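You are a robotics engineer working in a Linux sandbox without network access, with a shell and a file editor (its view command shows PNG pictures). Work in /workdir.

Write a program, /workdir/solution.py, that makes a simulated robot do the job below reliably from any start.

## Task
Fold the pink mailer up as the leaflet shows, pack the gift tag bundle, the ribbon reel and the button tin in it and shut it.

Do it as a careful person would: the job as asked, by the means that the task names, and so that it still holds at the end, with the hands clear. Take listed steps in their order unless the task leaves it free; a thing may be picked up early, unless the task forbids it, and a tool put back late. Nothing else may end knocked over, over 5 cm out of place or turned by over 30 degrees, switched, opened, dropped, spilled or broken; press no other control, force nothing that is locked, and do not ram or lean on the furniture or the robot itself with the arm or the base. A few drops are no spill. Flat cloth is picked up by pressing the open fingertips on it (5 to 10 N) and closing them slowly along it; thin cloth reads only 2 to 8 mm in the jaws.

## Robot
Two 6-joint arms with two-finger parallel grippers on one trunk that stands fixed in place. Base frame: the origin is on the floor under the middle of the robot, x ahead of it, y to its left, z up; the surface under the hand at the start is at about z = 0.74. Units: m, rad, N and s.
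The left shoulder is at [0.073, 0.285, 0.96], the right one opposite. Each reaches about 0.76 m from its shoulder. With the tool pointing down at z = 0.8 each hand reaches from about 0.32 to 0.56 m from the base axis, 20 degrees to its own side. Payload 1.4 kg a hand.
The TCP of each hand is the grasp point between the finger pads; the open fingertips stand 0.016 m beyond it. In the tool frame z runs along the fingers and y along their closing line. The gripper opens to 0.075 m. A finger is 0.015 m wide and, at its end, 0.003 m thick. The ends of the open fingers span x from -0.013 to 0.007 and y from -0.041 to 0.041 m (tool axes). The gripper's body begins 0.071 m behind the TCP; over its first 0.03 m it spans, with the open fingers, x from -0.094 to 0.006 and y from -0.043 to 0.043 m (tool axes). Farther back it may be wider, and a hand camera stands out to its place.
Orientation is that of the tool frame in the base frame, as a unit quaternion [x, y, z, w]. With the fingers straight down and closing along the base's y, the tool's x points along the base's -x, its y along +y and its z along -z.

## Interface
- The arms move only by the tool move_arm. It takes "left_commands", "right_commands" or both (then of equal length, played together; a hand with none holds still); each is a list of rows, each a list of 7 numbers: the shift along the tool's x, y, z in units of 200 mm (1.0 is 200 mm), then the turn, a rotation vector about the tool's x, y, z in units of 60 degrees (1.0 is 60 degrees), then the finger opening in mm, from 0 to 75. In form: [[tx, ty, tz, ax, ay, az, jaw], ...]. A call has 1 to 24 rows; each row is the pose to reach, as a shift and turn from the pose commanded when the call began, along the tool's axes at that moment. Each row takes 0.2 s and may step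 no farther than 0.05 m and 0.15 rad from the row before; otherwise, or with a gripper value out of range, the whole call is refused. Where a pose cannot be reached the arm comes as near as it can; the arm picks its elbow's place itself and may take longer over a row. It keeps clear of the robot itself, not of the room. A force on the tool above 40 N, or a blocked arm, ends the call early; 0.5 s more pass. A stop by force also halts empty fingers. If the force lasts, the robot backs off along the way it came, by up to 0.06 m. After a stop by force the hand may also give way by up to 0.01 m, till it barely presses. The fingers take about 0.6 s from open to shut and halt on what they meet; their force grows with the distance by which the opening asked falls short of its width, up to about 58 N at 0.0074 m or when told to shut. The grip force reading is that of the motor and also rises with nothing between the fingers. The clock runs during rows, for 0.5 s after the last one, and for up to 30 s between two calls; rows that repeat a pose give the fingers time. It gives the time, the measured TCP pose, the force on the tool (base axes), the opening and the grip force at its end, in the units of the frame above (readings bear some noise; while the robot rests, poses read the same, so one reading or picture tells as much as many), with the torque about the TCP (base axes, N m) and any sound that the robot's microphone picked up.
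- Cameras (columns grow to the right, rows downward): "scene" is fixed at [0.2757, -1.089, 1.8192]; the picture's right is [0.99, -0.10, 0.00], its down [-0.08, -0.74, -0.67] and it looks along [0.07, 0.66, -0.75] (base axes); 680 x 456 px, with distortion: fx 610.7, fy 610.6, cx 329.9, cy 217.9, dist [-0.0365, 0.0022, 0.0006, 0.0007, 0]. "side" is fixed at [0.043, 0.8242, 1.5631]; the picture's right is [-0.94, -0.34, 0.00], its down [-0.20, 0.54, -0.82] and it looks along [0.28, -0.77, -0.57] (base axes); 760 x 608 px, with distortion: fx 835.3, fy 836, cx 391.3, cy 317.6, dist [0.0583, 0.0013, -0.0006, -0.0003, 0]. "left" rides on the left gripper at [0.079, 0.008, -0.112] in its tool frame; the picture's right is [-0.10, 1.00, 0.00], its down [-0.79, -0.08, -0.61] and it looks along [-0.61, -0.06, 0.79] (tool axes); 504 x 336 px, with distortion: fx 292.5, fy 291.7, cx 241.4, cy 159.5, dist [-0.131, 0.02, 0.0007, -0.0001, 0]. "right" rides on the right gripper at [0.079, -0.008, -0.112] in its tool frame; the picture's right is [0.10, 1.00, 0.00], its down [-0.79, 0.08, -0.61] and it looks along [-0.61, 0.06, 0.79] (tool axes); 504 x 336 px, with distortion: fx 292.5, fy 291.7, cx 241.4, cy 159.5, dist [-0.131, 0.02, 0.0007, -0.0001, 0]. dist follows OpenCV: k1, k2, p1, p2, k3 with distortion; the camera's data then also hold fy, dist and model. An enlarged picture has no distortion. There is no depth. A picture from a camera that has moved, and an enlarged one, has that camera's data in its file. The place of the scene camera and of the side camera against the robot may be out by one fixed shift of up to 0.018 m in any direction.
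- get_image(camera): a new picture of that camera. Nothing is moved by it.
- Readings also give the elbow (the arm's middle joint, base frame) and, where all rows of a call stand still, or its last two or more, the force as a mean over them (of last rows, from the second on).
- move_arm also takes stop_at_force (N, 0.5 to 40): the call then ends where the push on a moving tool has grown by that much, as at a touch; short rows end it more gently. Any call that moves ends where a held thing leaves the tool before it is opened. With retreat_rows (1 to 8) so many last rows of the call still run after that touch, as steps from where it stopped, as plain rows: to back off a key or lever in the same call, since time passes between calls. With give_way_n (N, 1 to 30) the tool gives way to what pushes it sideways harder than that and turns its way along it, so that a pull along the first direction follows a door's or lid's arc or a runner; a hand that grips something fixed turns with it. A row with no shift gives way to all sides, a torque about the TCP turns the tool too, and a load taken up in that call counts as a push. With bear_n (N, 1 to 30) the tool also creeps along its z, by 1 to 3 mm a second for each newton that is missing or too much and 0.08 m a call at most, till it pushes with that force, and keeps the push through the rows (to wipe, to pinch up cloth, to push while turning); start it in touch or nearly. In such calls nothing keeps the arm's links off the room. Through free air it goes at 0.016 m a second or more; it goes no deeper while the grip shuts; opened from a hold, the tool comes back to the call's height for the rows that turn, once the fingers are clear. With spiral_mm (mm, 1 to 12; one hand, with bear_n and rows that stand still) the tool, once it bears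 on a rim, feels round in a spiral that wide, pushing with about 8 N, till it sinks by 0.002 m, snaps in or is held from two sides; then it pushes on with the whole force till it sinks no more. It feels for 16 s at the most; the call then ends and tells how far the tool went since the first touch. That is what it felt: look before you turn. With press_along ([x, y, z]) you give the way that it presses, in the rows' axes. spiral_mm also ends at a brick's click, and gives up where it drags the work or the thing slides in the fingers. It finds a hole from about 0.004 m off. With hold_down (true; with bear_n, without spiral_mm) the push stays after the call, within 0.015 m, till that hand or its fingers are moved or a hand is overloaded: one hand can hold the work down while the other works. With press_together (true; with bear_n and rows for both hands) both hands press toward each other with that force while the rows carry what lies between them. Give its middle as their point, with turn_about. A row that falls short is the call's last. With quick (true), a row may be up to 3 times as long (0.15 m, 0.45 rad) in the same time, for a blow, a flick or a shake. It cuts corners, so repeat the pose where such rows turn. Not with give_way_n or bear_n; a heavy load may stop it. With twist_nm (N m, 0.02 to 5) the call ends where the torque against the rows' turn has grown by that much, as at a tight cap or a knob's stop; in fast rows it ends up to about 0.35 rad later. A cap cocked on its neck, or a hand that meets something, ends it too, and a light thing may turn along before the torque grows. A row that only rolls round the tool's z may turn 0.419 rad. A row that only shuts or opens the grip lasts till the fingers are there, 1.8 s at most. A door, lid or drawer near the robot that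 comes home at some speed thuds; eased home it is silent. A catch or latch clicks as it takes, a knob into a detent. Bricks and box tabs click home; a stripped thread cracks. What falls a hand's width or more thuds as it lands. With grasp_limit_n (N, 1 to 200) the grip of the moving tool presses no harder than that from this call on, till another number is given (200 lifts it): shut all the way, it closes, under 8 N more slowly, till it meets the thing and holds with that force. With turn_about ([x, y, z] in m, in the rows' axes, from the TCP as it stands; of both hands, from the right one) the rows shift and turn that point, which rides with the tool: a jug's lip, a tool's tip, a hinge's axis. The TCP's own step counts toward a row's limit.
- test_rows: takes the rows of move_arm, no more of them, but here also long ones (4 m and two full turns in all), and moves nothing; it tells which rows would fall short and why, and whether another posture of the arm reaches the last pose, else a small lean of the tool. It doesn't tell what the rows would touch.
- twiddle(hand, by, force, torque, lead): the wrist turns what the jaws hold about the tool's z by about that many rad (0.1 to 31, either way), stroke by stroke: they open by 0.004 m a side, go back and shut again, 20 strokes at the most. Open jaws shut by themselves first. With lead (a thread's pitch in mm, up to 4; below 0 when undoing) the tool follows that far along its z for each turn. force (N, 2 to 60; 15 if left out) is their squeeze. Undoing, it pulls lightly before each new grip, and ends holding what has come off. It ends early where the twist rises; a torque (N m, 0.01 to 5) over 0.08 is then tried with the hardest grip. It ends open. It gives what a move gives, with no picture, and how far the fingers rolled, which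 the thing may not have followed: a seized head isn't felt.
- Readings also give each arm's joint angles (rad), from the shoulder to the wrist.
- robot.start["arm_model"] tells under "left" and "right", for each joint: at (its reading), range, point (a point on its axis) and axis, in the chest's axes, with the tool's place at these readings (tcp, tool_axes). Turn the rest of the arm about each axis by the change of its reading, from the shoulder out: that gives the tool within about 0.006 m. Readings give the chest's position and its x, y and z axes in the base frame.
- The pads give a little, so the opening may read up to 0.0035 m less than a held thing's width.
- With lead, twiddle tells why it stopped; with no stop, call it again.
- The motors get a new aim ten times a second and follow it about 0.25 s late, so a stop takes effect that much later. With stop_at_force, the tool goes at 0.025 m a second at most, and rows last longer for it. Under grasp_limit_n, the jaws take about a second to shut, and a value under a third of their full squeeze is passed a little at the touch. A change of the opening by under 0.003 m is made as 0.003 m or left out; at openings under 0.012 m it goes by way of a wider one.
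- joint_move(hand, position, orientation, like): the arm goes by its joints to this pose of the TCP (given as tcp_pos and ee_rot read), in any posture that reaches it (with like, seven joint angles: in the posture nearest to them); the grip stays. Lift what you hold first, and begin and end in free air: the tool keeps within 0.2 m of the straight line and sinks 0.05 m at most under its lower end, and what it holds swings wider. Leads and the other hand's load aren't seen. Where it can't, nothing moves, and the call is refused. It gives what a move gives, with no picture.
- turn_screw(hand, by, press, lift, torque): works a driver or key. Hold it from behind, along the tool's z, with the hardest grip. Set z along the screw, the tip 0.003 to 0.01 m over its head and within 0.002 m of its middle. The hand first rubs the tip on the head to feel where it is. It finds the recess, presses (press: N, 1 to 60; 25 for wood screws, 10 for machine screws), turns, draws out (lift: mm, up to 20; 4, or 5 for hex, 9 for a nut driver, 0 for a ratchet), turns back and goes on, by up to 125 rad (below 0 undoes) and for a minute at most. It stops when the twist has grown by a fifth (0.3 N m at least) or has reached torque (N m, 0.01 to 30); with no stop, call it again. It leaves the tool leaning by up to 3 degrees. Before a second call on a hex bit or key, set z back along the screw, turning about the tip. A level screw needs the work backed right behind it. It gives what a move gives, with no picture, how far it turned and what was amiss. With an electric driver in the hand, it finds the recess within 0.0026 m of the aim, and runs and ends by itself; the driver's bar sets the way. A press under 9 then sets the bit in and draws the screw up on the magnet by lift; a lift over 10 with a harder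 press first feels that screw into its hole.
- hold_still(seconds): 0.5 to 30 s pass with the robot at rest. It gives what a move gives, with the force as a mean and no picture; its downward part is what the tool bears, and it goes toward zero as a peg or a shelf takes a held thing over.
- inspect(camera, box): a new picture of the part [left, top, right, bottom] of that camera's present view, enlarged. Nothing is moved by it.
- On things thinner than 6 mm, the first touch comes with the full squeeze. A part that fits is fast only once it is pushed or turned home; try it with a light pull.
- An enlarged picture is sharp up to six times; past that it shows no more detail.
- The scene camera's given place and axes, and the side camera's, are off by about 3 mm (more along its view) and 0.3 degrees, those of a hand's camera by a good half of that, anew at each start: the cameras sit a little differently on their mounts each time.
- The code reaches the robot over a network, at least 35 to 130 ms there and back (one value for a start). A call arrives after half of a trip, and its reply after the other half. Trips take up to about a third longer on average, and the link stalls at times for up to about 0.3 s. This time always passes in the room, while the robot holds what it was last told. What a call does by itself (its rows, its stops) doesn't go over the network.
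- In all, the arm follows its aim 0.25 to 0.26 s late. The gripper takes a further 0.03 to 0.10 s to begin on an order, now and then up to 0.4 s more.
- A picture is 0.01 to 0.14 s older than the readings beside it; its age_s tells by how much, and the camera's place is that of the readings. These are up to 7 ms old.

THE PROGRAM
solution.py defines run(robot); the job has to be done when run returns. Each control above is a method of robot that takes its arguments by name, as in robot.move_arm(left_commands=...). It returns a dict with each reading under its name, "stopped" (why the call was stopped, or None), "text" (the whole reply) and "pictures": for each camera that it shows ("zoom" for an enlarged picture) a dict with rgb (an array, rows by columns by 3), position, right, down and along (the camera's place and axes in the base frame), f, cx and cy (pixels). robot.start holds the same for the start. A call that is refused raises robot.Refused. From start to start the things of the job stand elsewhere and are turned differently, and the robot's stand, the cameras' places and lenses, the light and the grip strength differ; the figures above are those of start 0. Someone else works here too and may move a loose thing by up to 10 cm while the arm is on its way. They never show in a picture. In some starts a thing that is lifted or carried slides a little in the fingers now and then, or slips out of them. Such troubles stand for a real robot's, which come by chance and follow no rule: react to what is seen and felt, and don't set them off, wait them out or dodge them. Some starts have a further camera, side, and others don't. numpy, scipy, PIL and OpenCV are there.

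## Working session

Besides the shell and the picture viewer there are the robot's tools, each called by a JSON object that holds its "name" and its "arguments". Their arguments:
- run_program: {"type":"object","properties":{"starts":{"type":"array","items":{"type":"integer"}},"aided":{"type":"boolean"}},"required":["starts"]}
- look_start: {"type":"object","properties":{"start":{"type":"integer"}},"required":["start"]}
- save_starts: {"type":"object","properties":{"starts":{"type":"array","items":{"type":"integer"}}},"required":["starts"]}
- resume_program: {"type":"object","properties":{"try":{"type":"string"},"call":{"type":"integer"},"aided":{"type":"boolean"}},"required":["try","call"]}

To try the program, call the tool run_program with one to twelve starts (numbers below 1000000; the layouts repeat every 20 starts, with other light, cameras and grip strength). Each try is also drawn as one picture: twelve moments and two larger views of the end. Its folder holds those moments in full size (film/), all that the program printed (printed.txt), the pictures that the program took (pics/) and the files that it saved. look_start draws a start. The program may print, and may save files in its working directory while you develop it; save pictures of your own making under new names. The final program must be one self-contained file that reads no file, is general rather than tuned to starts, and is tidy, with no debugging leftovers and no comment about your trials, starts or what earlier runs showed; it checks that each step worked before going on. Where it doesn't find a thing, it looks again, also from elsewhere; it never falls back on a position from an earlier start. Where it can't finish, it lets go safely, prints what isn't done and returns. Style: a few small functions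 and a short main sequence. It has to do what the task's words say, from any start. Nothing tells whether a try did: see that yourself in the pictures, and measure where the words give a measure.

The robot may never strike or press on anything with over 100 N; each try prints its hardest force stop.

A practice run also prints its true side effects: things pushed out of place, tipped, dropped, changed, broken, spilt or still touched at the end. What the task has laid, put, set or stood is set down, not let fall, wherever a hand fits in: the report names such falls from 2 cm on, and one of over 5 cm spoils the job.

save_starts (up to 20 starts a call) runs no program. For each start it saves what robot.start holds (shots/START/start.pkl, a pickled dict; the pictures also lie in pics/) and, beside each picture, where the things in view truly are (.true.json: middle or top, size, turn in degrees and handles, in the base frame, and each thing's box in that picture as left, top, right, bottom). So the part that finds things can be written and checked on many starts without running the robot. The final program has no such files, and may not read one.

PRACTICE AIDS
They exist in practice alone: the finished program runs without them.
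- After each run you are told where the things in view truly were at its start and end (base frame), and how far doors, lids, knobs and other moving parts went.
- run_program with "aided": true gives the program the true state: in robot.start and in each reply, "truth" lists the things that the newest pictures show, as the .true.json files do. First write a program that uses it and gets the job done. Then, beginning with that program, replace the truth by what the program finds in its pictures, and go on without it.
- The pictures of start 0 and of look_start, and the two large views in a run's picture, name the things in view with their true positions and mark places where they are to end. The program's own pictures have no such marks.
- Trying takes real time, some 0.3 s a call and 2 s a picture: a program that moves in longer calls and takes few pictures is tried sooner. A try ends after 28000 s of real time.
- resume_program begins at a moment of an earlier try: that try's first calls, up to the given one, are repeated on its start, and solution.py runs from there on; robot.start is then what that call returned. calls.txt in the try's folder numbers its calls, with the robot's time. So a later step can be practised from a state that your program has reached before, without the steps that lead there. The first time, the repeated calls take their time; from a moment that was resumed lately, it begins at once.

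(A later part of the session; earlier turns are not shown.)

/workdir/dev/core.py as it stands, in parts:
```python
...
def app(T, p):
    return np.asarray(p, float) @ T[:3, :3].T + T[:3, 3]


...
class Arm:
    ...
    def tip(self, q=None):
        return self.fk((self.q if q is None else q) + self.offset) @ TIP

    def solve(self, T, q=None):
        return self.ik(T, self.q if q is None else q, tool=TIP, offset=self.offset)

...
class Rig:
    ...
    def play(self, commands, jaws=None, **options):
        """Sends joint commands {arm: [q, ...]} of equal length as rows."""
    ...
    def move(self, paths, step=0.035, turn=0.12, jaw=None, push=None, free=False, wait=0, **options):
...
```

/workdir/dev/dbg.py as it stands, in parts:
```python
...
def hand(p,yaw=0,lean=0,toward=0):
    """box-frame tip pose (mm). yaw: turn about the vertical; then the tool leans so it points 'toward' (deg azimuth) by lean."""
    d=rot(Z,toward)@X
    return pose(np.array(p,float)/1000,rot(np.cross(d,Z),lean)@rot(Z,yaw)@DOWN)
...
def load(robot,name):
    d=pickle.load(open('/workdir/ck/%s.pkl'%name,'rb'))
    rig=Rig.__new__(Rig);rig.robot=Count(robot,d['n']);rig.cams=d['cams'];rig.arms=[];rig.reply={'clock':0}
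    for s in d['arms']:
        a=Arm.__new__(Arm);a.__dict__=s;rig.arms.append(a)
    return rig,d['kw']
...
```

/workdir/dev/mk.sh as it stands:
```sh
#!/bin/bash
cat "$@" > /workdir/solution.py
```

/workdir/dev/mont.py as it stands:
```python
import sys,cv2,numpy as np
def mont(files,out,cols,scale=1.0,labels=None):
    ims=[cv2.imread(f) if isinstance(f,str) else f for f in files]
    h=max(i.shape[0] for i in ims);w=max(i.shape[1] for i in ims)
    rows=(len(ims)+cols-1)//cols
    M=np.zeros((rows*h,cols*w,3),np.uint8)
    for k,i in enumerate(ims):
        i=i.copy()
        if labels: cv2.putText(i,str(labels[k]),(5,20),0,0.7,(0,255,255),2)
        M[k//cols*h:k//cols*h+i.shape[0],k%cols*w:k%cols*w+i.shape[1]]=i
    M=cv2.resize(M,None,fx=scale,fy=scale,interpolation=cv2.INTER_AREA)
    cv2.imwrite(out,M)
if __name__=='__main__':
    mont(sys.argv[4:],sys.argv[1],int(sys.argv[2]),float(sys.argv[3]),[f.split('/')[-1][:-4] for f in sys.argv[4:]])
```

{"name": "run_program", "arguments": {"starts": [1], "aided": true}}

```text
start 1: the program ran to its end; ended at 32 s after 38 calls; force stops 0; side effects: mailer front is still touched; picture: runs/009_start1/film.png
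truly, at the start (base frame, m): pink mailer middle [0.405, -0.036, 0.741], turned -103.0 degrees; gift tag bundle middle [0.417, 0.226, 0.748], turned -166.0 degrees; pink mailer inside top [0.409, -0.037, 0.743], turned -103.0 degrees; ribbon reel middle [0.456, -0.34, 0.748], turned -132.0 degrees; button tin middle [0.591, -0.317, 0.748], turned 127.0 degrees; pink mailer front wall middle [0.329, -0.019, 0.741], turned to 0.0 degrees (shut 90.0, open 0.0); pink mailer right inner wall middle [0.366, -0.211, 0.741], turned to 0.0 degrees (shut 90.0, open 0.0); pink mailer left front ear middle [0.354, 0.09, 0.741], turned to -0.0 degrees (shut 90.0, open 0.0); pink mailer right wall top middle [0.372, -0.183, 0.741], turned to -0.0 degrees (shut 90.0, open 0.0); pink mailer right outer wall middle [0.379, -0.154, 0.741], turned to -0.0 degrees (shut 90.0, open 0.0); pink mailer right front ear middle [0.306, -0.129, 0.741], turned to -0.0 degrees (shut 90.0, open 0.0); pink mailer left outer wall middle [0.431, 0.081, 0.741], turned to -0.0 degrees (shut 90.0, open 0.0); pink mailer right back ear middle [0.455, -0.163, 0.741], turned to 0.0 degrees (shut 90.0, open 0.0); pink mailer left wall top middle [0.437, 0.11, 0.741], turned to -0.0 degrees (shut 90.0, open 0.0); pink mailer left inner wall middle [0.444, 0.138, 0.741], turned to -0.0 degrees (shut 90.0, open 0.0); pink mailer right lid wing middle [0.534, -0.169, 0.741], turned to 0.0 degrees (shut 90.0, open 0.0)
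truly, at the end (base frame, m): pink mailer middle [0.405, -0.035, 0.741], turned -103.0 degrees; gift tag bundle middle [0.417, 0.226, 0.748], turned -166.0 degrees; pink mailer inside top [0.409, -0.036, 0.743], turned -103.0 degrees; ribbon reel middle [0.456, -0.34, 0.748], turned -132.0 degrees; button tin middle [0.591, -0.317, 0.748], turned 127.0 degrees; pink mailer front wall middle [0.329, -0.018, 0.741], turned to 0.0 degrees (shut 90.0, open 0.0); pink mailer right front ear middle [0.305, -0.128, 0.741], turned to 0.0 degrees (shut 90.0, open 0.0); pink mailer right wall top middle [0.372, -0.181, 0.742], turned to -0.0 degrees (shut 90.0, open 0.0); pink mailer right inner wall middle [0.365, -0.21, 0.742], turned to -0.0 degrees (shut 90.0, open 0.0); pink mailer right outer wall middle [0.378, -0.152, 0.742], turned to 0.0 degrees (shut 90.0, open 0.0); pink mailer left front ear middle [0.355, 0.091, 0.742], turned to 0.0 degrees (shut 90.0, open 0.0); pink mailer left outer wall middle [0.431, 0.082, 0.742], turned to 0.0 degrees (shut 90.0, open 0.0); pink mailer back wall middle [0.481, -0.052, 0.742], turned to -0.0 degrees (shut 90.0, open 0.0); pink mailer left wall top middle [0.438, 0.111, 0.742], turned to -0.0 degrees (shut 90.0, open 0.0); pink mailer right back ear middle [0.455, -0.161, 0.742], turned to -0.0 degrees (shut 90.0, open 0.0); pink mailer left back ear middle [0.504, 0.058, 0.742], turned to 0.0 degrees (shut 90.0, open 0.0)
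truly, parts that move: pink mailer front wall turns from 90 (shut) to 0 (open) degrees: 0 at the start, 0 to 0 on the way, 0 at the end; pink mailer right inner wall turns from 90 (shut) to 0 (open) degrees: 0 at the start, 0 to 0 on the way, -0 at the end; pink mailer left front ear turns from 90 (shut) to 0 (open) degrees: -0 at the start, -0 to -0 on the way, 0 at the end; pink mailer right wall top turns from 90 (shut) to 0 (open) degrees: -0 at the start, -0 to -0 on the way, -0 at the end; pink mailer right outer wall turns from 90 (shut) to 0 (open) degrees: -0 at the start, -0 to -0 on the way, 0 at the end; pink mailer right front ear turns from 90 (shut) to 0 (open) degrees: -0 at the start, -0 to 0.3 on the way, 0 at the end; pink mailer left outer wall turns from 90 (shut) to 0 (open) degrees: -0 at the start, -0 to -0 on the way, 0 at the end; pink mailer right back ear turns from 90 (shut) to 0 (open) degrees: 0 at the start, 0 to 0 on the way, -0 at the end
[ 0.37  0.78 -0.92  0.33  2.02 -0.47] 0.3412532209124457
[-1.46  3.02 -4.58  6.9  -1.18 -1.66] 1.6695483308822867
CHECKPOINT cal1 call 9
    l tip [-68.3  -0.   26.3] err [-3.3 -0.  -3.7] F [ 8.2 -3.8 -2.1] w0.0
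    r tip [ -77.8 -155.6   27.2] err [-5.8 -0.6 -2.8] F [ 1.  -0.4  2.4] w0.0
    l tip [-64.9   0.4  29.7] err [ 0.1  0.4 -0.3] F [ 7.5 -3.4 -2.9] w0.0
    r tip [ -67.  -153.4   31.8] err [5.  1.6 1.8] F [-1.1  0.4 -4.8] w0.0
    l tip [-68.4   1.9  10.2] err [-3.4  1.9 -2.8] F [0.3 0.9 3.7] w0.0
    r tip [ -70.8 -155.4    8.3] err [ 1.2 -0.4 -1.7] F [-1.8  0.2  3.4] w0.0
    l tip [-63.   -1.2   8.6] err [ 2.  -1.2 -0.4] F [-7.5  3.9  1.8] w0.0
    r tip [ -73.8 -154.9    3. ] err [-1.8  0.1 -3. ] F [ 0.5 -0.2  3.2] w0.0
    l tip [-62.   -1.8   7.6] err [ 3.  -1.8  1.6] F [ 2.7 -0.4  1.3] w0.0
    r tip [ -64.8 -154.2    5. ] err [7.2 0.8 2. ] F [-2.4 -0.2  2.7] w0.0
    l tip [-62.7  -1.4   4.3] err [ 2.3 -1.4  1.3] F [-0.2  1.   5.3] w0.0
    r tip [ -74.4 -155.2   -2.7] err [-2.4 -0.2 -2.7] F [ 2.2 -1.3  5.3] w0.0
    l tip [-63.   -1.1   3.7] err [ 2.  -1.1  3.7] F [-2.1  0.6  6.5] w0.0
    r tip [ -65.2 -154.2   -1.5] err [6.8 0.8 1.5] F [-2.1  0.2  4.9] w0.0
    l tip [-63.5   0.3   2.4] err [1.5 0.3 0.4] F [-5.8  2.9 12. ] w0.0
CHECKPOINT down1 call 19
    r tip [ -65.7 -149.6   -1.4] err [ 6.3 -4.6 -1.4] F [ 4.4 -5.4 -0.6] w0.0
    r tip [ -69.6 -142.6   -2.5] err [ 2.4 -2.6 -2.5] F [-0.5 -4.   3.2] w0.0
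    r tip [ -69.8 -141.7   -2.9] err [ 2.2 -6.7 -2.9] F [ 1.8 -7.9  8.1] w0.0
    r tip [ -69.8 -140.7   -2.8] err [  2.2 -10.7  -2.8] F [  1.4 -13.9   8.7] w0.0
[edge] t=23 box [0. 0. 1.] yaw -0 tilt 0 
    r tip [ -72.4 -134.7    4.7] err [-0.4 -5.3 -3.7] F [ 2.8 -0.1 -3.8] w0.0
[10] t=24 box [-0.  1.  1.] yaw -0 tilt 0 
    r tip [ -70.1 -128.1   14.9] err [ 1.9 -0.5 -0.3] F [ 3.7 -0.7 -5.1] w0.0
[20] t=26 box [-0.  1.  1.] yaw -0 tilt 0 
    r tip [ -71.6 -124.1   23.4] err [ 0.4 -1.3 -1.1] F [ 1.1 -0.3 -5.1] w0.0
[35] t=27 box [-0.  1.  1.] yaw -0 tilt 0 
    r tip [ -70.1 -114.5   33.3] err [1.9 1.2 1.1] F [ 1.2 -1.7 -5.6] w0.0
[50] t=28 box [-0.  1.  1.] yaw -0 tilt 0 
    r tip [ -70.1 -102.4   39.8] err [1.9 1.3 0.7] F [ 0.9 -0.4 -4.3] w0.0
[70] t=30 box [-0.  1.  1.] yaw -0 tilt 0 
    r tip [-68.  -87.3  42.1] err [4.  2.7 0.6] F [ 0.  -1.4 -1.9] w0.0
[90] t=31 box [-0.  1.  1.] yaw -0 tilt 0 
[rel] t=32 box [-0.  1.  1.] yaw -0 tilt 0
```

```bash
cd /workdir; d=$(ls -d runs/* | tail -1); head -24 $d/printed.txt | cut -c1-220; python3 dev/mont.py v/a.png 4 0.6 $d/pics/*zoom.png
```

```text
[ 0.37  0.78 -0.92  0.33  2.02 -0.47] 0.3412532209124457
[-1.46  3.02 -4.58  6.9  -1.18 -1.66] 1.6695483308822867
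CHECKPOINT cal1 call 9
    l tip [-68.3  -0.   26.3] err [-3.3 -0.  -3.7] F [ 8.2 -3.8 -2.1] w0.0
    r tip [ -77.8 -155.6   27.2] err [-5.8 -0.6 -2.8] F [ 1.  -0.4  2.4] w0.0
    l tip [-64.9   0.4  29.7] err [ 0.1  0.4 -0.3] F [ 7.5 -3.4 -2.9] w0.0
    r tip [ -67.  -153.4   31.8] err [5.  1.6 1.8] F [-1.1  0.4 -4.8] w0.0
    l tip [-68.4   1.9  10.2] err [-3.4  1.9 -2.8] F [0.3 0.9 3.7] w0.0
    r tip [ -70.8 -155.4    8.3] err [ 1.2 -0.4 -1.7] F [-1.8  0.2  3.4] w0.0
    l tip [-63.   -1.2   8.6] err [ 2.  -1.2 -0.4] F [-7.5  3.9  1.8] w0.0
    r tip [ -73.8 -154.9    3. ] err [-1.8  0.1 -3. ] F [ 0.5 -0.2  3.2] w0.0
    l tip [-62.   -1.8   7.6] err [ 3.  -1.8  1.6] F [ 2.7 -0.4  1.3] w0.0
    r tip [ -64.8 -154.2    5. ] err [7.2 0.8 2. ] F [-2.4 -0.2  2.7] w0.0
    l tip [-62.7  -1.4   4.3] err [ 2.3 -1.4  1.3] F [-0.2  1.   5.3] w0.0
    r tip [ -74.4 -155.2   -2.7] err [-2.4 -0.2 -2.7] F [ 2.2 -1.3  5.3] w0.0
    l tip [-63.   -1.1   3.7] err [ 2.  -1.1  3.7] F [-2.1  0.6  6.5] w0.0
    r tip [ -65.2 -154.2   -1.5] err [6.8 0.8 1.5] F [-2.1  0.2  4.9] w0.0
    l tip [-63.5   0.3   2.4] err [1.5 0.3 0.4] F [-5.8  2.9 12. ] w0.0
CHECKPOINT down1 call 19
    r tip [ -65.7 -149.6   -1.4] err [ 6.3 -4.6 -1.4] F [ 4.4 -5.4 -0.6] w0.0
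    r tip [ -69.6 -142.6   -2.5] err [ 2.4 -2.6 -2.5] F [-0.5 -4.   3.2] w0.0
    r tip [ -69.8 -141.7   -2.9] err [ 2.2 -6.7 -2.9] F [ 1.8 -7.9  8.1] w0.0
    r tip [ -69.8 -140.7   -2.8] err [  2.2 -10.7  -2.8] F [  1.4 -13.9   8.7] w0.0
[edge] t=23 box [0. 0. 1.] yaw -0 tilt 0 
```

View /workdir/v/a.png

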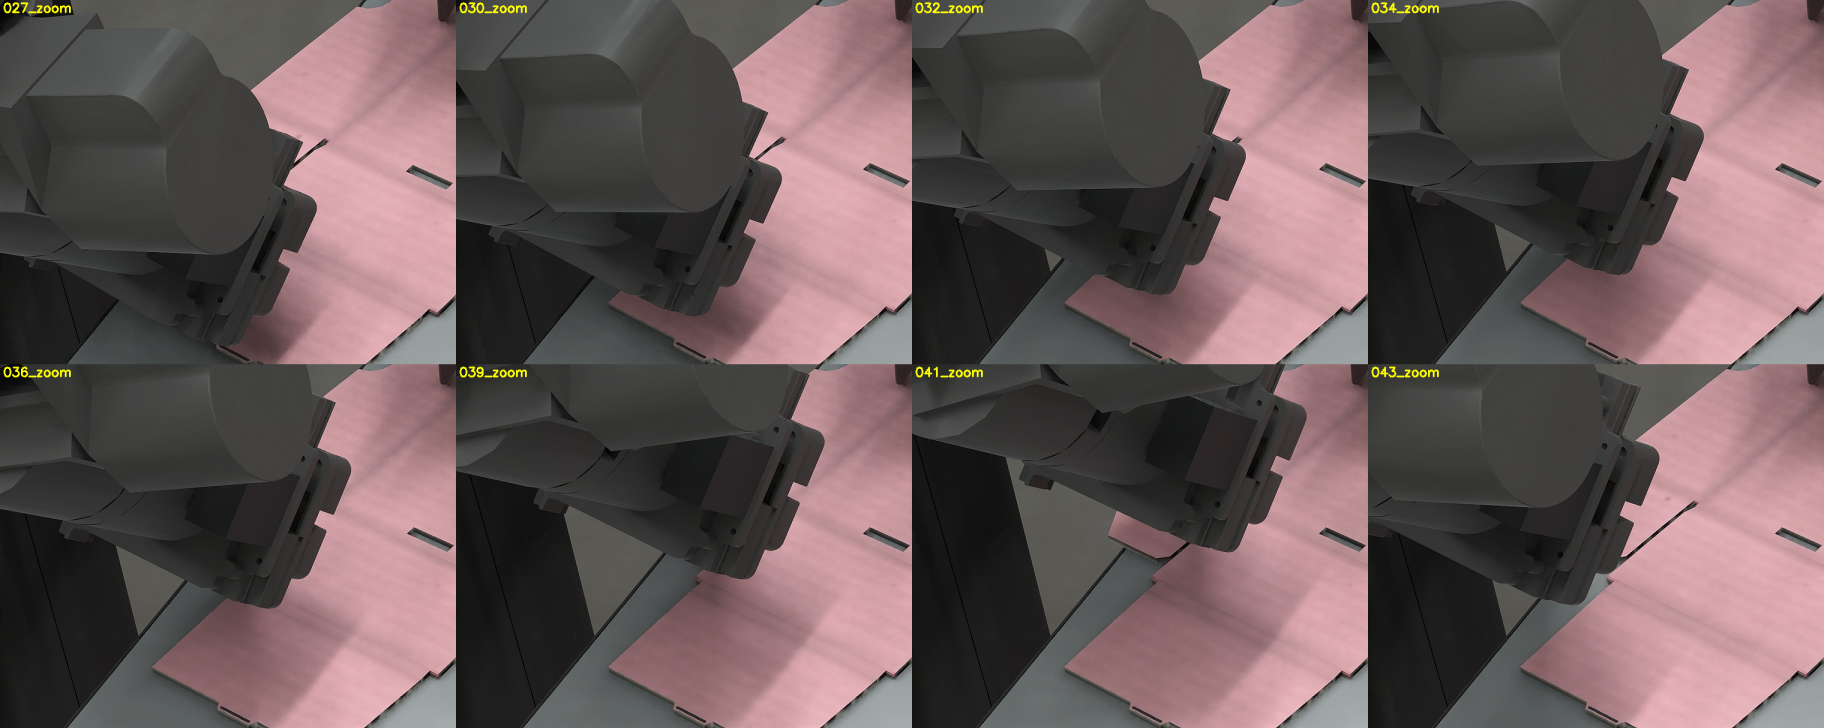

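```bash
cd /workdir; cat > dev/e5.py <<'E'
def run(robot):
    rig,kw=load(robot,'cal1');B=kw['B'];L,R=rig.arms
    def st(a):
        print(a.side[0],'e',np.degrees(a.q-a.want).round(1),'c-q',np.degrees(a.qc-a.q).round(1),'way',a.way.round(1),(B[:3,:3].T@(a.tip()-a.goal)[:3,3]*1000).round(1))
    print(np.degrees(L.lag),np.degrees(R.lag))
    HL=lambda z,u=-65:B@hand([u,0,z],-50,20,-90)
    HR=lambda z,u=-72:B@hand([u,-155,z],0,45,90)
    out=[]
    for z,u in((60,0),(56,0),(52,0),(48,0),(44,0),(40,0),(40,5),(40,10),(40,15),(40,10),(40,5),(45,5),(50,5),(55,5)):
        rig.move({L:HL(z,u-65),R:HR(z,u-72)},jaw={L:0,R:0},step=0.03);st(R);out.append((np.degrees(L.q-L.want).round(1),np.degrees(L.qc-L.q).round(1),L.way.round(1),(B[:3,:3].T@(L.tip()-L.goal)[:3,3]*1000).round(1)))
    for o in out: print('l',*o)
    print(np.degrees(R.q),np.degrees(L.q))
E
dev/mk.sh dev/core.py dev/vis0.py dev/dbg.py dev/e5.py
```

```text
(no output)
```

{"name": "resume_program", "arguments": {"try": "009_start1", "call": 9}}

```text
start 1: the program ran to its end; ended at 21 s after 14 calls; force stops 0; side effects: none; picture: runs/010_start1/film.png
truly, at the start (base frame, m): pink mailer middle [0.405, -0.036, 0.741], turned -103.0 degrees; gift tag bundle middle [0.417, 0.226, 0.748], turned -166.0 degrees; pink mailer inside top [0.409, -0.037, 0.743], turned -103.0 degrees; ribbon reel middle [0.456, -0.34, 0.748], turned -132.0 degrees; button tin middle [0.591, -0.317, 0.748], turned 127.0 degrees; pink mailer front wall middle [0.329, -0.019, 0.741], turned to 0.0 degrees (shut 90.0, open 0.0); pink mailer right inner wall middle [0.366, -0.211, 0.741], turned to 0.0 degrees (shut 90.0, open 0.0); pink mailer left front ear middle [0.354, 0.09, 0.741], turned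 to -0.0 degrees (shut 90.0, open 0.0); pink mailer right wall top middle [0.372, -0.183, 0.741], turned to -0.0 degrees (shut 90.0, open 0.0); pink mailer right outer wall middle [0.379, -0.154, 0.741], turned to -0.0 degrees (shut 90.0, open 0.0); pink mailer right front ear middle [0.306, -0.129, 0.741], turned to -0.0 degrees (shut 90.0, open 0.0); pink mailer left outer wall middle [0.431, 0.081, 0.741], turned to -0.0 degrees (shut 90.0, open 0.0); pink mailer right back ear middle [0.455, -0.163, 0.741], turned to 0.0 degrees (shut 90.0, open 0.0); pink mailer left wall top middle [0.437, 0.11, 0.741], turned to -0.0 degrees (shut 90.0, open 0.0); pink mailer left inner wall middle [0.444, 0.138, 0.741], turned to -0.0 degrees (shut 90.0, open 0.0); pink mailer right lid wing middle [0.534, -0.169, 0.741], turned to 0.0 degrees (shut 90.0, open 0.0)
truly, at the end (base frame, m): pink mailer middle [0.405, -0.036, 0.741], turned -103.0 degrees; gift tag bundle middle [0.417, 0.226, 0.748], turned -166.0 degrees; pink mailer inside top [0.409, -0.037, 0.743], turned -103.0 degrees; ribbon reel middle [0.456, -0.34, 0.748], turned -132.0 degrees; button tin middle [0.591, -0.317, 0.748], turned 127.0 degrees; pink mailer front wall middle [0.329, -0.019, 0.741], turned to 0.0 degrees (shut 90.0, open 0.0); pink mailer right front ear middle [0.306, -0.129, 0.741], turned to -0.0 degrees (shut 90.0, open 0.0); pink mailer right wall top middle [0.372, -0.183, 0.741], turned to -0.0 degrees (shut 90.0, open 0.0); pink mailer right inner wall middle [0.366, -0.211, 0.741], turned to 0.0 degrees (shut 90.0, open 0.0); pink mailer right outer wall middle [0.379, -0.154, 0.741], turned to -0.0 degrees (shut 90.0, open 0.0); pink mailer left front ear middle [0.354, 0.09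, 0.741], turned to -0.0 degrees (shut 90.0, open 0.0); pink mailer left outer wall middle [0.431, 0.081, 0.741], turned to -0.0 degrees (shut 90.0, open 0.0); pink mailer back wall middle [0.481, -0.053, 0.741], turned to -0.0 degrees (shut 90.0, open 0.0); pink mailer right back ear middle [0.455, -0.163, 0.741], turned to 0.0 degrees (shut 90.0, open 0.0); pink mailer left wall top middle [0.437, 0.11, 0.741], turned to -0.0 degrees (shut 90.0, open 0.0); pink mailer left back ear middle [0.504, 0.056, 0.741], turned to 0.0 degrees (shut 90.0, open 0.0)
truly, parts that move: pink mailer front wall turns from 90 (shut) to 0 (open) degrees: 0 at the start, 0 to 0 on the way, 0 at the end; pink mailer right inner wall turns from 90 (shut) to 0 (open) degrees: 0 at the start, 0 to 0 on the way, 0 at the end; pink mailer left front ear turns from 90 (shut) to 0 (open) degrees: -0 at the start, -0 to -0 on the way, -0 at the end; pink mailer right wall top turns from 90 (shut) to 0 (open) degrees: -0 at the start, -0 to -0 on the way, -0 at the end; pink mailer right outer wall turns from 90 (shut) to 0 (open) degrees: -0 at the start, -0 to -0 on the way, -0 at the end; pink mailer right front ear turns from 90 (shut) to 0 (open) degrees: -0 at the start, -0 to -0 on the way, -0 at the end; pink mailer left outer wall turns from 90 (shut) to 0 (open) degrees: -0 at the start, -0 to -0 on the way, -0 at the end; pink mailer right back ear turns from 90 (shut) to 0 (open) degrees: 0 at the start, 0 to 0 on the way, 0 at the end
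.7 -0.5  1. ] way [ 0.2  1.  -1.   1.  -0.2  1. ] [ 3.4  0.5 -3.4]
r e [ 0.   0.2 -0.8  0.2  0.1 -0.5] c-q [-0.4 -1.6 -0.5  1.1 -0.9 -0.6] way [-0.9 -1.  -1.   1.  -0.4 -1. ] [4.9 0.6 0.6]
r e [-0.   0.2  0.5 -0.3  0.  -0.2] c-q [ 0.3 -1.7  0.4 -1.4 -0.8  1.3] way [ 0.9 -1.   1.  -1.  -0.4  1. ] [-3.5 -0.9 -2.2]
r e [-0.1  0.4  0.2 -0.8 -0.  -0. ] c-q [ 0.4 -1.9  0.7 -1.  -0.   1.1] way [ 1.  -1.   1.  -1.   0.1  1. ] [ 0.1 -0.5 -2.1]
r e [-0.1  0.2 -0.5 -0.2  0.1  0.1] c-q [ 0.3 -1.6 -0.8  1.5 -0.1  0. ] way [ 0.6 -1.  -1.   1.   0.1  0.1] [4.2 0.4 0.3]
r e [-0.  -0.5  0.9 -0.6 -0.   0.2] c-q [ 0.1 -1.   0.   1.9 -0.6 -0.6] way [ 0.5 -1.   1.   1.  -0.3 -0.4] [-3.1 -0.5 -0.2]
r e [-0.  -0.1 -0.4 -0.   0.1 -0.2] c-q [-0.  -1.3 -0.9  1.3 -0.1 -0.6] way [ 0.  -1.  -1.   1.   0.1 -0.8] [3.4 0.4 1.2]
l [ 0.1  0.1  0.2  0.1 -0.4 -0.8] [ 0.2 -1.8  0.6 -1.5 -1.1  1.7] [ 1. -1.  1. -1. -1.  1.] [-2.2 -0.3 -1.4]
l [ 0.  -0.1  0.  -0.2  0.   0.2] [-0.1  1.8  0.4 -1.2  1.2  0.6] [-0.5  1.   0.7 -1.   1.   1. ] [ 1.  -0.6  0.9]
l [ 0.  -0.   0.1 -0.2  0.  -0.2] [ 0.   1.6  0.7 -1.2 -0.4 -1.4] [-0.   1.   1.  -1.  -0.2 -1. ] [ 0.3 -0.1 -0.3]
l [ 0.   0.2 -0.  -0.1 -0.  -0.2] [ 0.   1.4  0.7 -1.3 -0.2  0.9] [-0.1  1.   1.  -1.  -0.1  0.9] [-0.2 -0.  -1.6]
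l [ 0.  -0.  -0.3  0.2 -0.   0.1] [-0.   1.3  1.1 -1.6 -0.   0.8] [-0.2  0.8  1.  -1.   0.   1. ] [ 0.8 -1.   1.3]
l [ 0.   0.1 -0.2 -0.1  0.   0.1] [-0.   1.5  0.9 -1.3  0.  -0.8] [-0.2  1.   1.  -1.   0.1 -0.3] [ 1.2 -0.7 -0. ]
l [ 0.1  0.3 -0.2 -0.6  0.  -0.5] [-0.3  1.4 -1.4  1.9 -0.7 -1. ] [-1.   1.  -1.   1.  -0.4 -1. ] [ 2.3 -1.8 -1.2]
l [ 0.1 -0.1 -0.2 -0.4  0.1 -0.2] [-0.3  1.7 -1.4  1.7 -0.6  1. ] [-1.   1.  -1.   1.  -0.3  1. ] [ 2.6 -1.6  1.2]
l [ 0.3  0.3 -1.   0.1  0.1 -0.2] [-0.5  1.4 -0.6  1.2 -1.  -1. ] [-1.   1.  -1.   1.  -0.6 -0.7] [ 3.2 -3.7  1.9]
l [ 0.1  0.8  0.2  0.1  0.  -0.2] [ 0.  -2.5  0.5 -1.5 -0.3  1.1] [ 0.2 -1.   1.  -1.  -0.1  1. ] [-4.5  1.7 -6.7]
l [-0.   0.5  0.1 -0.4  0.1 -0.1] [ 0.4 -2.2  0.6 -1.   0.1  1. ] [ 1.  -1.   1.  -1.   0.2  1. ] [-0.1  0.8 -3.9]
l [-0.1  0.5 -0.4 -0.3 -0.1 -0.1] [ 0.2 -2.3 -1.2  1.6 -0.5  0.4] [ 0.2 -1.  -1.   1.  -0.3  0.5] [ 2.1 -0.6 -2.5]
l [-0.1  0.3 -0.2 -0.4  0.1 -0.1] [ 0.2 -2.1 -0.3  1.7  0.3  0.4] [ 0.4 -1.  -0.1  1.   0.3  0.6] [ 2.3 -0.5 -1.8]
l [-0.1  0.7 -0.7 -0.1 -0.  -0.1] [ 0.2 -2.5 -0.9  1.4 -0.5  0.3] [ 0.3 -1.  -1.   1.  -0.3  0.4] [ 2.5 -0.7 -2.6]
[ -0.17  16.4  145.69   0.82  47.36  17.33] [ 42.49  41.88  86.9   40.71  70.71 -18.14]
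```

```bash
cd /workdir; d=$(ls -d runs/* | tail -1); head -20 $d/printed.txt | cut -c1-220
```

```text
[[-0.23 -1.73 -1.6  -1.4  -1.45 -1.57]
 [ 0.35  1.62  0.76  1.3   1.23  0.85]] [[-0.41 -1.45 -1.33 -1.74 -1.6  -1.09]
 [ 0.32  1.59  0.93  1.3   1.24  1.06]]
r e [-0.   0.   0.1  1.  -0.  -1.1] c-q [-0.4 -1.5  0.8 -2.7 -1.6  2.1] way [-1. -1.  1. -1. -1.  1.] [-4.4 -1.6 -0.9]
r e [ 0.1  1.   0.1 -0.4 -0.3  0.1] c-q [-0.1  0.6 -0.1 -1.4  0.2  0.9] way [ 0.1  1.   0.2 -1.   0.1  1. ] [-2.5  0.6 -3. ]
r e [-0.1 -0.1 -0.1 -0.3 -0.3 -0.2] c-q [-0.2  0.   0.3 -1.4  1.5 -0.5] way [-0.4 -0.1  0.4 -1.   1.  -0.6] [1.7 0.6 0.9]
r e [ 0.1  0.8  0.5 -0.8  0.  -0. ] c-q [-0.1  0.8  0.4 -1.   1.2  1. ] way [ 0.3  1.   1.  -1.   1.   0.9] [-3.4 -0.2 -4. ]
r e [ 0.   0.8 -0.6 -0.9 -0.  -0. ] c-q [-0.3  0.8 -0.7 -0.9 -0.4  0.2] way [-0.7  1.  -1.  -1.  -0.2  0.2] [ 4.9  1.1 -1.7]
r e [-0.   1.4  0.2 -0.9 -0.  -0.1] c-q [-0.1  0.2  0.7 -0.9 -0.1  0.2] way [-0.1  1.   1.  -1.   0.   0.2] [-3.1 -0.7 -5.7]
r e [-0.3  0.2 -0.7 -0.7 -0.  -0.5] c-q [-0.2 -1.7 -0.6  2.  -0.4 -0.6] way [-1.  -1.  -1.   1.  -0.2 -1. ] [7.8 0.2 0.5]
r e [-0.   1.3 -0.8 -0.4  0.1  0.1] c-q [ 0.   0.3 -0.5  1.7 -0.5  1. ] way [ 0.2  1.  -1.   1.  -0.2  1. ] [ 3.4  0.5 -3.4]
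r e [ 0.   0.2 -0.8  0.2  0.1 -0.5] c-q [-0.4 -1.6 -0.5  1.1 -0.9 -0.6] way [-0.9 -1.  -1.   1.  -0.4 -1. ] [4.9 0.6 0.6]
r e [-0.   0.2  0.5 -0.3  0.  -0.2] c-q [ 0.3 -1.7  0.4 -1.4 -0.8  1.3] way [ 0.9 -1.   1.  -1.  -0.4  1. ] [-3.5 -0.9 -2.2]
r e [-0.1  0.4  0.2 -0.8 -0.  -0. ] c-q [ 0.4 -1.9  0.7 -1.  -0.   1.1] way [ 1.  -1.   1.  -1.   0.1  1. ] [ 0.1 -0.5 -2.1]
r e [-0.1  0.2 -0.5 -0.2  0.1  0.1] c-q [ 0.3 -1.6 -0.8  1.5 -0.1  0. ] way [ 0.6 -1.  -1.   1.   0.1  0.1] [4.2 0.4 0.3]
r e [-0.  -0.5  0.9 -0.6 -0.   0.2] c-q [ 0.1 -1.   0.   1.9 -0.6 -0.6] way [ 0.5 -1.   1.   1.  -0.3 -0.4] [-3.1 -0.5 -0.2]
r e [-0.  -0.1 -0.4 -0.   0.1 -0.2] c-q [-0.  -1.3 -0.9  1.3 -0.1 -0.6] way [ 0.  -1.  -1.   1.   0.1 -0.8] [3.4 0.4 1.2]
l [ 0.1  0.1  0.2  0.1 -0.4 -0.8] [ 0.2 -1.8  0.6 -1.5 -1.1  1.7] [ 1. -1.  1. -1. -1.  1.] [-2.2 -0.3 -1.4]
l [ 0.  -0.1  0.  -0.2  0.   0.2] [-0.1  1.8  0.4 -1.2  1.2  0.6] [-0.5  1.   0.7 -1.   1.   1. ] [ 1.  -0.6  0.9]
l [ 0.  -0.   0.1 -0.2  0.  -0.2] [ 0.   1.6  0.7 -1.2 -0.4 -1.4] [-0.   1.   1.  -1.  -0.2 -1. ] [ 0.3 -0.1 -0.3]
```

```bash
cd /workdir; cat > dev/e6.py <<'E'
def run(robot):
    rig=Rig(robot);rs=np.random.RandomState(int(robot.start['left_tcp_pos'][1]*1e4)%1000);log=[]
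    t0=time.time()
    for i in range(12):
        P={}
        for a in rig.arms:
            while True:
                lean=rs.uniform(0,50);az=rs.uniform(-110,0)
                T=hand([rs.uniform(330,520),a.sign*rs.uniform(100,280),rs.uniform(800,860)],a.sign*rs.uniform(-90,20),lean,a.sign*az)
                q,e=a.solve(T)
                if e[1]<0.01 and e[0]<1e-3 and (q>a.range[:,0]+.2).all() and (q<a.range[:,1]-.2).all() and q[2]<2.6 and app(T,[0.09,0,-.13])[0]>0.24 and app(T,[-0.04,0,-.2])[0]>0.24: break
            P[a]=T
        ok=rig.move(P,step=0.045,turn=0.14)
        if not ok: break
        q0={a:a.want for a in rig.arms}
        S={a:rs.choice([-1,1],6)*np.radians([2,3,3,4,4,4])*rs.uniform(.8,1.2,6) for a in rig.arms}
        for k,n in((1,2),(-1,rs.choice([2,5])),(0.5,rs.choice([2,5]))):
            b={a:(a.q,a.qc) for a in rig.arms}
            rig.play({a:[a.qc+(q0[a]+k*S[a]-a.qc)*(j+1)/n for j in range(n)] for a in rig.arms})
            for a in rig.arms: log.append(dict(side=a.side,q0=b[a][0],c0=b[a][1],q=a.q,c=a.qc,n=n,f=a.force,t=rig.reply[a.side+'_wrist_torque']))
        for a in rig.arms: a.goal=a.tip()
    pickle.dump((robot.start['arm_model'],log),open('e1.pkl','wb'));print(time.time()-t0)
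E
dev/mk.sh dev/core.py dev/vis0.py dev/dbg.py dev/e6.py
```

```text
(no output)
```

{"name": "run_program", "arguments": {"starts": [9,12,14]}}

```text
start 9: the program ran to its end; ended at 74 s after 48 calls; force stops 0; side effects: none; picture: runs/011_start9/film.png
truly, at the start (base frame, m): pink mailer middle [0.492, 0.074, 0.741], turned -134.0 degrees; gift tag bundle middle [0.577, 0.423, 0.748], turned -75.0 degrees; pink mailer inside top [0.494, 0.071, 0.743], turned -134.0 degrees; ribbon reel middle [0.42, -0.248, 0.748], turned -19.0 degrees; button tin middle [0.509, -0.257, 0.748], turned -154.0 degrees; pink mailer front wall middle [0.436, 0.128, 0.741], turned to 0.0 degrees (shut 90.0, open 0.0); pink mailer right inner wall middle [0.368, -0.055, 0.741], turned to 0.0 degrees (shut 90.0, open 0.0); pink mailer right front ear middle [0.359, 0.046, 0.741], turned to -0.0 degrees (shut 90.0, open 0.0); pink mailer right wall top middle [0.388, -0.034, 0.741], turned to -0.0 degrees (shut 90.0, open 0.0); pink mailer right back ear middle [0.469, -0.06, 0.741], turned to 0.0 degrees (shut 90.0, open 0.0); pink mailer left front ear middle [0.514, 0.208, 0.741], turned to -0.0 degrees (shut 90.0, open 0.0); pink mailer right outer wall middle [0.408, -0.013, 0.741], turned to -0.0 degrees (shut 90.0, open 0.0); pink mailer right lid wing middle [0.533, -0.107, 0.741], turned to 0.0 degrees (shut 90.0, open 0.0); pink mailer left outer wall middle [0.575, 0.16, 0.741], turned to -0.0 degrees (shut 90.0, open 0.0); pink mailer left wall top middle [0.595, 0.182, 0.741], turned to -0.0 degrees (shut 90.0, open 0.0); pink mailer back wall middle [0.548, 0.02, 0.741], turned to -0.0 degrees (shut 90.0, open 0.0)
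truly, at the end (base frame, m): pink mailer middle [0.492, 0.074, 0.741], turned -134.0 degrees; gift tag bundle middle [0.577, 0.423, 0.748], turned -75.0 degrees; pink mailer inside top [0.494, 0.071, 0.743], turned -134.0 degrees; ribbon reel middle [0.42, -0.248, 0.748], turned -19.0 degrees; button tin middle [0.509, -0.257, 0.748], turned -154.0 degrees; pink mailer right inner wall middle [0.368, -0.055, 0.741], turned to 0.0 degrees (shut 90.0, open 0.0); pink mailer right wall top middle [0.388, -0.034, 0.741], turned to -0.0 degrees (shut 90.0, open 0.0); pink mailer right back ear middle [0.469, -0.06, 0.741], turned to 0.0 degrees (shut 90.0, open 0.0); pink mailer right outer wall middle [0.408, -0.013, 0.741], turned to -0.0 degrees (shut 90.0, open 0.0); pink mailer left front ear middle [0.514, 0.208, 0.741], turned to -0.0 degrees (shut 90.0, open 0.0); pink mailer right lid wing middle [0.533, -0.107, 0.741], turned to 0.0 degrees (shut 90.0, open 0.0); pink mailer front wall middle [0.436, 0.128, 0.741], turned to 0.0 degrees (shut 90.0, open 0.0); pink mailer right front ear middle [0.359, 0.046, 0.741], turned to -0.0 degrees (shut 90.0, open 0.0); pink mailer left outer wall middle [0.575, 0.16, 0.741], turned to -0.0 degrees (shut 90.0, open 0.0); pink mailer left wall top middle [0.595, 0.182, 0.741], turned to -0.0 degrees (shut 90.0, open 0.0); pink mailer back wall middle [0.548, 0.02, 0.741], turned to -0.0 degrees (shut 90.0, open 0.0)
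truly, parts that move: pink mailer front wall turns from 90 (shut) to 0 (open) degrees: 0 at the start, 0 to 0 on the way, 0 at the end; pink mailer right inner wall turns from 90 (shut) to 0 (open) degrees: 0 at the start, 0 to 0 on the way, 0 at the end; pink mailer right front ear turns from 90 (shut) to 0 (open) degrees: -0 at the start, -0 to -0 on the way, -0 at the end; pink mailer right wall top turns from 90 (shut) to 0 (open) degrees: -0 at the start, -0 to -0 on the way, -0 at the end; pink mailer right back ear turns from 90 (shut) to 0 (open) degrees: 0 at the start, 0 to 0 on the way, 0 at the end; pink mailer left front ear turns from 90 (shut) to 0 (open) degrees: -0 at the start, -0 to -0 on the way, -0 at the end; pink mailer right outer wall turns from 90 (shut) to 0 (open) degrees: -0 at the start, -0 to -0 on the way, -0 at the end; pink mailer right lid wing turns from 90 (shut) to 0 (open) degrees: 0 at the start, 0 to 0 on the way, 0 at the end
72.09191799163818

start 12: the program ran to its end; ended at 75 s after 48 calls; force stops 0; side effects: none; picture: runs/011_start12/film.png
truly, at the start (base frame, m): pink mailer middle [0.432, 0.024, 0.741], turned -67.0 degrees; gift tag bundle middle [0.373, 0.3, 0.748], turned -13.0 degrees; pink mailer inside top [0.435, 0.025, 0.743], turned -67.0 degrees; ribbon reel middle [0.617, -0.293, 0.748], turned -128.0 degrees; button tin middle [0.396, -0.285, 0.748], turned -16.0 degrees; pink mailer left wall top middle [0.372, 0.162, 0.741], turned to -0.0 degrees (shut 90.0, open 0.0); pink mailer left inner wall middle [0.361, 0.188, 0.741], turned to -0.0 degrees (shut 90.0, open 0.0); pink mailer left outer wall middle [0.384, 0.134, 0.741], turned to -0.0 degrees (shut 90.0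, open 0.0); pink mailer right front ear middle [0.406, -0.11, 0.741], turned to -0.0 degrees (shut 90.0, open 0.0); pink mailer left front ear middle [0.317, 0.097, 0.741], turned to -0.0 degrees (shut 90.0, open 0.0); pink mailer left back ear middle [0.458, 0.157, 0.741], turned to 0.0 degrees (shut 90.0, open 0.0); pink mailer right wall top middle [0.491, -0.114, 0.741], turned to -0.0 degrees (shut 90.0, open 0.0); pink mailer right inner wall middle [0.502, -0.14, 0.741], turned to 0.0 degrees (shut 90.0, open 0.0); pink mailer right outer wall middle [0.479, -0.086, 0.741], turned to -0.0 degrees (shut 90.0, open 0.0); pink mailer front wall middle [0.36, -0.007, 0.741], turned to 0.0 degrees (shut 90.0, open 0.0); pink mailer left lid wing middle [0.534, 0.178, 0.741], turned to 0.0 degrees (shut 90.0, open 0.0)
truly, at the end (base frame, m): pink mailer middle [0.432, 0.024, 0.741], turned -67.0 degrees; gift tag bundle middle [0.373, 0.3, 0.748], turned -13.0 degrees; pink mailer inside top [0.435, 0.025, 0.743], turned -67.0 degrees; ribbon reel middle [0.617, -0.293, 0.748], turned -128.0 degrees; button tin middle [0.396, -0.285, 0.748], turned -16.0 degrees; pink mailer left back ear middle [0.458, 0.157, 0.741], turned to 0.0 degrees (shut 90.0, open 0.0); pink mailer left lid wing middle [0.534, 0.178, 0.741], turned to 0.0 degrees (shut 90.0, open 0.0); pink mailer back wall middle [0.503, 0.055, 0.741], turned to -0.0 degrees (shut 90.0, open 0.0); pink mailer lid middle [0.574, 0.085, 0.741], turned to -0.0 degrees (shut 90.0, open 0.0); pink mailer left outer wall middle [0.384, 0.134, 0.741], turned to -0.0 degrees (shut 90.0, open 0.0); pink mailer left wall top middle [0.372, 0.162, 0.741], turned to -0.0 degrees (shut 90.0, open 0.0); pink mailer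 left inner wall middle [0.361, 0.188, 0.741], turned to -0.0 degrees (shut 90.0, open 0.0); pink mailer tuck flap middle [0.64, 0.114, 0.741], turned to -0.0 degrees (shut 90.0, open 0.0); pink mailer right front ear middle [0.406, -0.11, 0.741], turned to -0.0 degrees (shut 90.0, open 0.0); pink mailer left front ear middle [0.317, 0.097, 0.741], turned to -0.0 degrees (shut 90.0, open 0.0); pink mailer right inner wall middle [0.502, -0.14, 0.741], turned to 0.0 degrees (shut 90.0, open 0.0)
truly, parts that move: pink mailer left wall top turns from 90 (shut) to 0 (open) degrees: -0 at the start, -0 to -0 on the way, -0 at the end; pink mailer left inner wall turns from 90 (shut) to 0 (open) degrees: -0 at the start, -0 to -0 on the way, -0 at the end; pink mailer left outer wall turns from 90 (shut) to 0 (open) degrees: -0 at the start, -0 to -0 on the way, -0 at the end; pink mailer right front ear turns from 90 (shut) to 0 (open) degrees: -0 at the start, -0 to -0 on the way, -0 at the end; pink mailer left front ear turns from 90 (shut) to 0 (open) degrees: -0 at the start, -0 to -0 on the way, -0 at the end; pink mailer left back ear turns from 90 (shut) to 0 (open) degrees: 0 at the start, 0 to 0 on the way, 0 at the end; pink mailer right wall top turns from 90 (shut) to 0 (open) degrees: -0 at the start, -0 to -0 on the way, -0 at the end; pink mailer right inner wall turns from 90 (shut) to 0 (open) degrees: 0 at the start, 0 to 0 on the way, 0 at the end
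72.09763193130493

start 14: the program ran to its end; ended at 78 s after 48 calls; force stops 0; side effects: none; picture: runs/011_start14/film.png
truly, at the start (base frame, m): pink mailer middle [0.426, -0.118, 0.741], turned -80.0 degrees; gift tag bundle middle [0.508, 0.2, 0.748], turned -51.0 degrees; pink mailer inside top [0.43, -0.117, 0.743], turned -80.0 degrees; ribbon reel middle [0.472, -0.445, 0.748], turned 38.0 degrees; button tin middle [0.36, -0.365, 0.748], turned -28.0 degrees; pink mailer left front ear middle [0.332, -0.02, 0.741], turned to -0.0 degrees (shut 90.0, open 0.0); pink mailer right front ear middle [0.369, -0.241, 0.741], turned to -0.0 degrees (shut 90.0, open 0.0); pink mailer left outer wall middle [0.406, 0.001, 0.741], turned to -0.0 degrees (shut 90.0, open 0.0); pink mailer left wall top middle [0.401, 0.03, 0.741], turned to -0.0 degrees (shut 90.0, open 0.0); pink mailer left inner wall middle [0.396, 0.059, 0.741], turned to -0.0 degrees (shut 90.0, open 0.0); pink mailer right inner wall middle [0.455, -0.294, 0.741], turned to 0.0 degrees (shut 90.0, open 0.0); pink mailer front wall middle [0.349, -0.131, 0.741], turned to 0.0 degrees (shut 90.0, open 0.0); pink mailer right wall top middle [0.451, -0.265, 0.741], turned to -0.0 degrees (shut 90.0, open 0.0); pink mailer right outer wall middle [0.446, -0.236, 0.741], turned to -0.0 degrees (shut 90.0, open 0.0); pink mailer left back ear middle [0.483, 0.006, 0.741], turned to 0.0 degrees (shut 90.0, open 0.0); pink mailer right back ear middle [0.52, -0.216, 0.741], turned to 0.0 degrees (shut 90.0, open 0.0)
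truly, at the end (base frame, m): pink mailer middle [0.426, -0.118, 0.741], turned -80.0 degrees; gift tag bundle middle [0.508, 0.2, 0.748], turned -51.0 degrees; pink mailer inside top [0.43, -0.117, 0.743], turned -80.0 degrees; ribbon reel middle [0.472, -0.445, 0.748], turned 38.0 degrees; button tin middle [0.36, -0.365, 0.748], turned -28.0 degrees; pink mailer right front ear middle [0.369, -0.241, 0.741], turned to -0.0 degrees (shut 90.0, open 0.0); pink mailer right wall top middle [0.451, -0.265, 0.741], turned to -0.0 degrees (shut 90.0, open 0.0); pink mailer right outer wall middle [0.446, -0.236, 0.741], turned to -0.0 degrees (shut 90.0, open 0.0); pink mailer right inner wall middle [0.455, -0.294, 0.741], turned to 0.0 degrees (shut 90.0, open 0.0); pink mailer left inner wall middle [0.396, 0.059, 0.741], turned to -0.0 degrees (shut 90.0, open 0.0); pink mailer left wall top middle [0.401, 0.03, 0.741], turned to -0.0 degrees (shut 90.0, open 0.0); pink mailer right back ear middle [0.52, -0.216, 0.741], turned to 0.0 degrees (shut 90.0, open 0.0); pink mailer front wall middle [0.349, -0.131, 0.741], turned to 0.0 degrees (shut 90.0, open 0.0); pink mailer left outer wall middle [0.406, 0.001, 0.741], turned to -0.0 degrees (shut 90.0, open 0.0); pink mailer left back ear middle [0.483, 0.006, 0.741], turned to 0.0 degrees (shut 90.0, open 0.0); pink mailer left front ear middle [0.332, -0.02, 0.741], turned to -0.0 degrees (shut 90.0, open 0.0)
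truly, parts that move: pink mailer left front ear turns from 90 (shut) to 0 (open) degrees: -0 at the start, -0 to -0 on the way, -0 at the end; pink mailer right front ear turns from 90 (shut) to 0 (open) degrees: -0 at the start, -0 to -0 on the way, -0 at the end; pink mailer left outer wall turns from 90 (shut) to 0 (open) degrees: -0 at the start, -0 to -0 on the way, -0 at the end; pink mailer left wall top turns from 90 (shut) to 0 (open) degrees: -0 at the start, -0 to -0 on the way, -0 at the end; pink mailer left inner wall turns from 90 (shut) to 0 (open) degrees: -0 at the start, -0 to -0 on the way, -0 at the end; pink mailer right inner wall turns from 90 (shut) to 0 (open) degrees: 0 at the start, 0 to 0 on the way, 0 at the end; pink mailer front wall turns from 90 (shut) to 0 (open) degrees: 0 at the start, 0 to 0 on the way, 0 at the end; pink mailer right wall top turns from 90 (shut) to 0 (open) degrees: -0 at the start, -0 to -0 on the way, -0 at the end
77.04278802871704
```

```bash
cd /workdir; ls -la --time-style=full-iso runs/01[123]*/{solution.py,e1.pkl}; tail -n 3 runs/01[123]*/printed.txt
```

```text
-rw-r--r-- 1 agent agent 25663 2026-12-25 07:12:55.407429628 +0000 runs/011_start12/e1.pkl
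-rw-r--r-- 1 agent agent 17155 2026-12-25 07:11:42.265805793 +0000 runs/011_start12/solution.py
-rw-r--r-- 1 agent agent 25663 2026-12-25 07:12:58.910734774 +0000 runs/011_start14/e1.pkl
-rw-r--r-- 1 agent agent 17155 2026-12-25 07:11:40.842566405 +0000 runs/011_start14/solution.py
-rw-r--r-- 1 agent agent 25663 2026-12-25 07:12:53.762552542 +0000 runs/011_start9/e1.pkl
-rw-r--r-- 1 agent agent 17155 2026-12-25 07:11:40.333059611 +0000 runs/011_start9/solution.py
==> runs/011_start12/printed.txt <==
72.09763193130493

==> runs/011_start14/printed.txt <==
77.04278802871704

==> runs/011_start9/printed.txt <==
72.09191799163818
```

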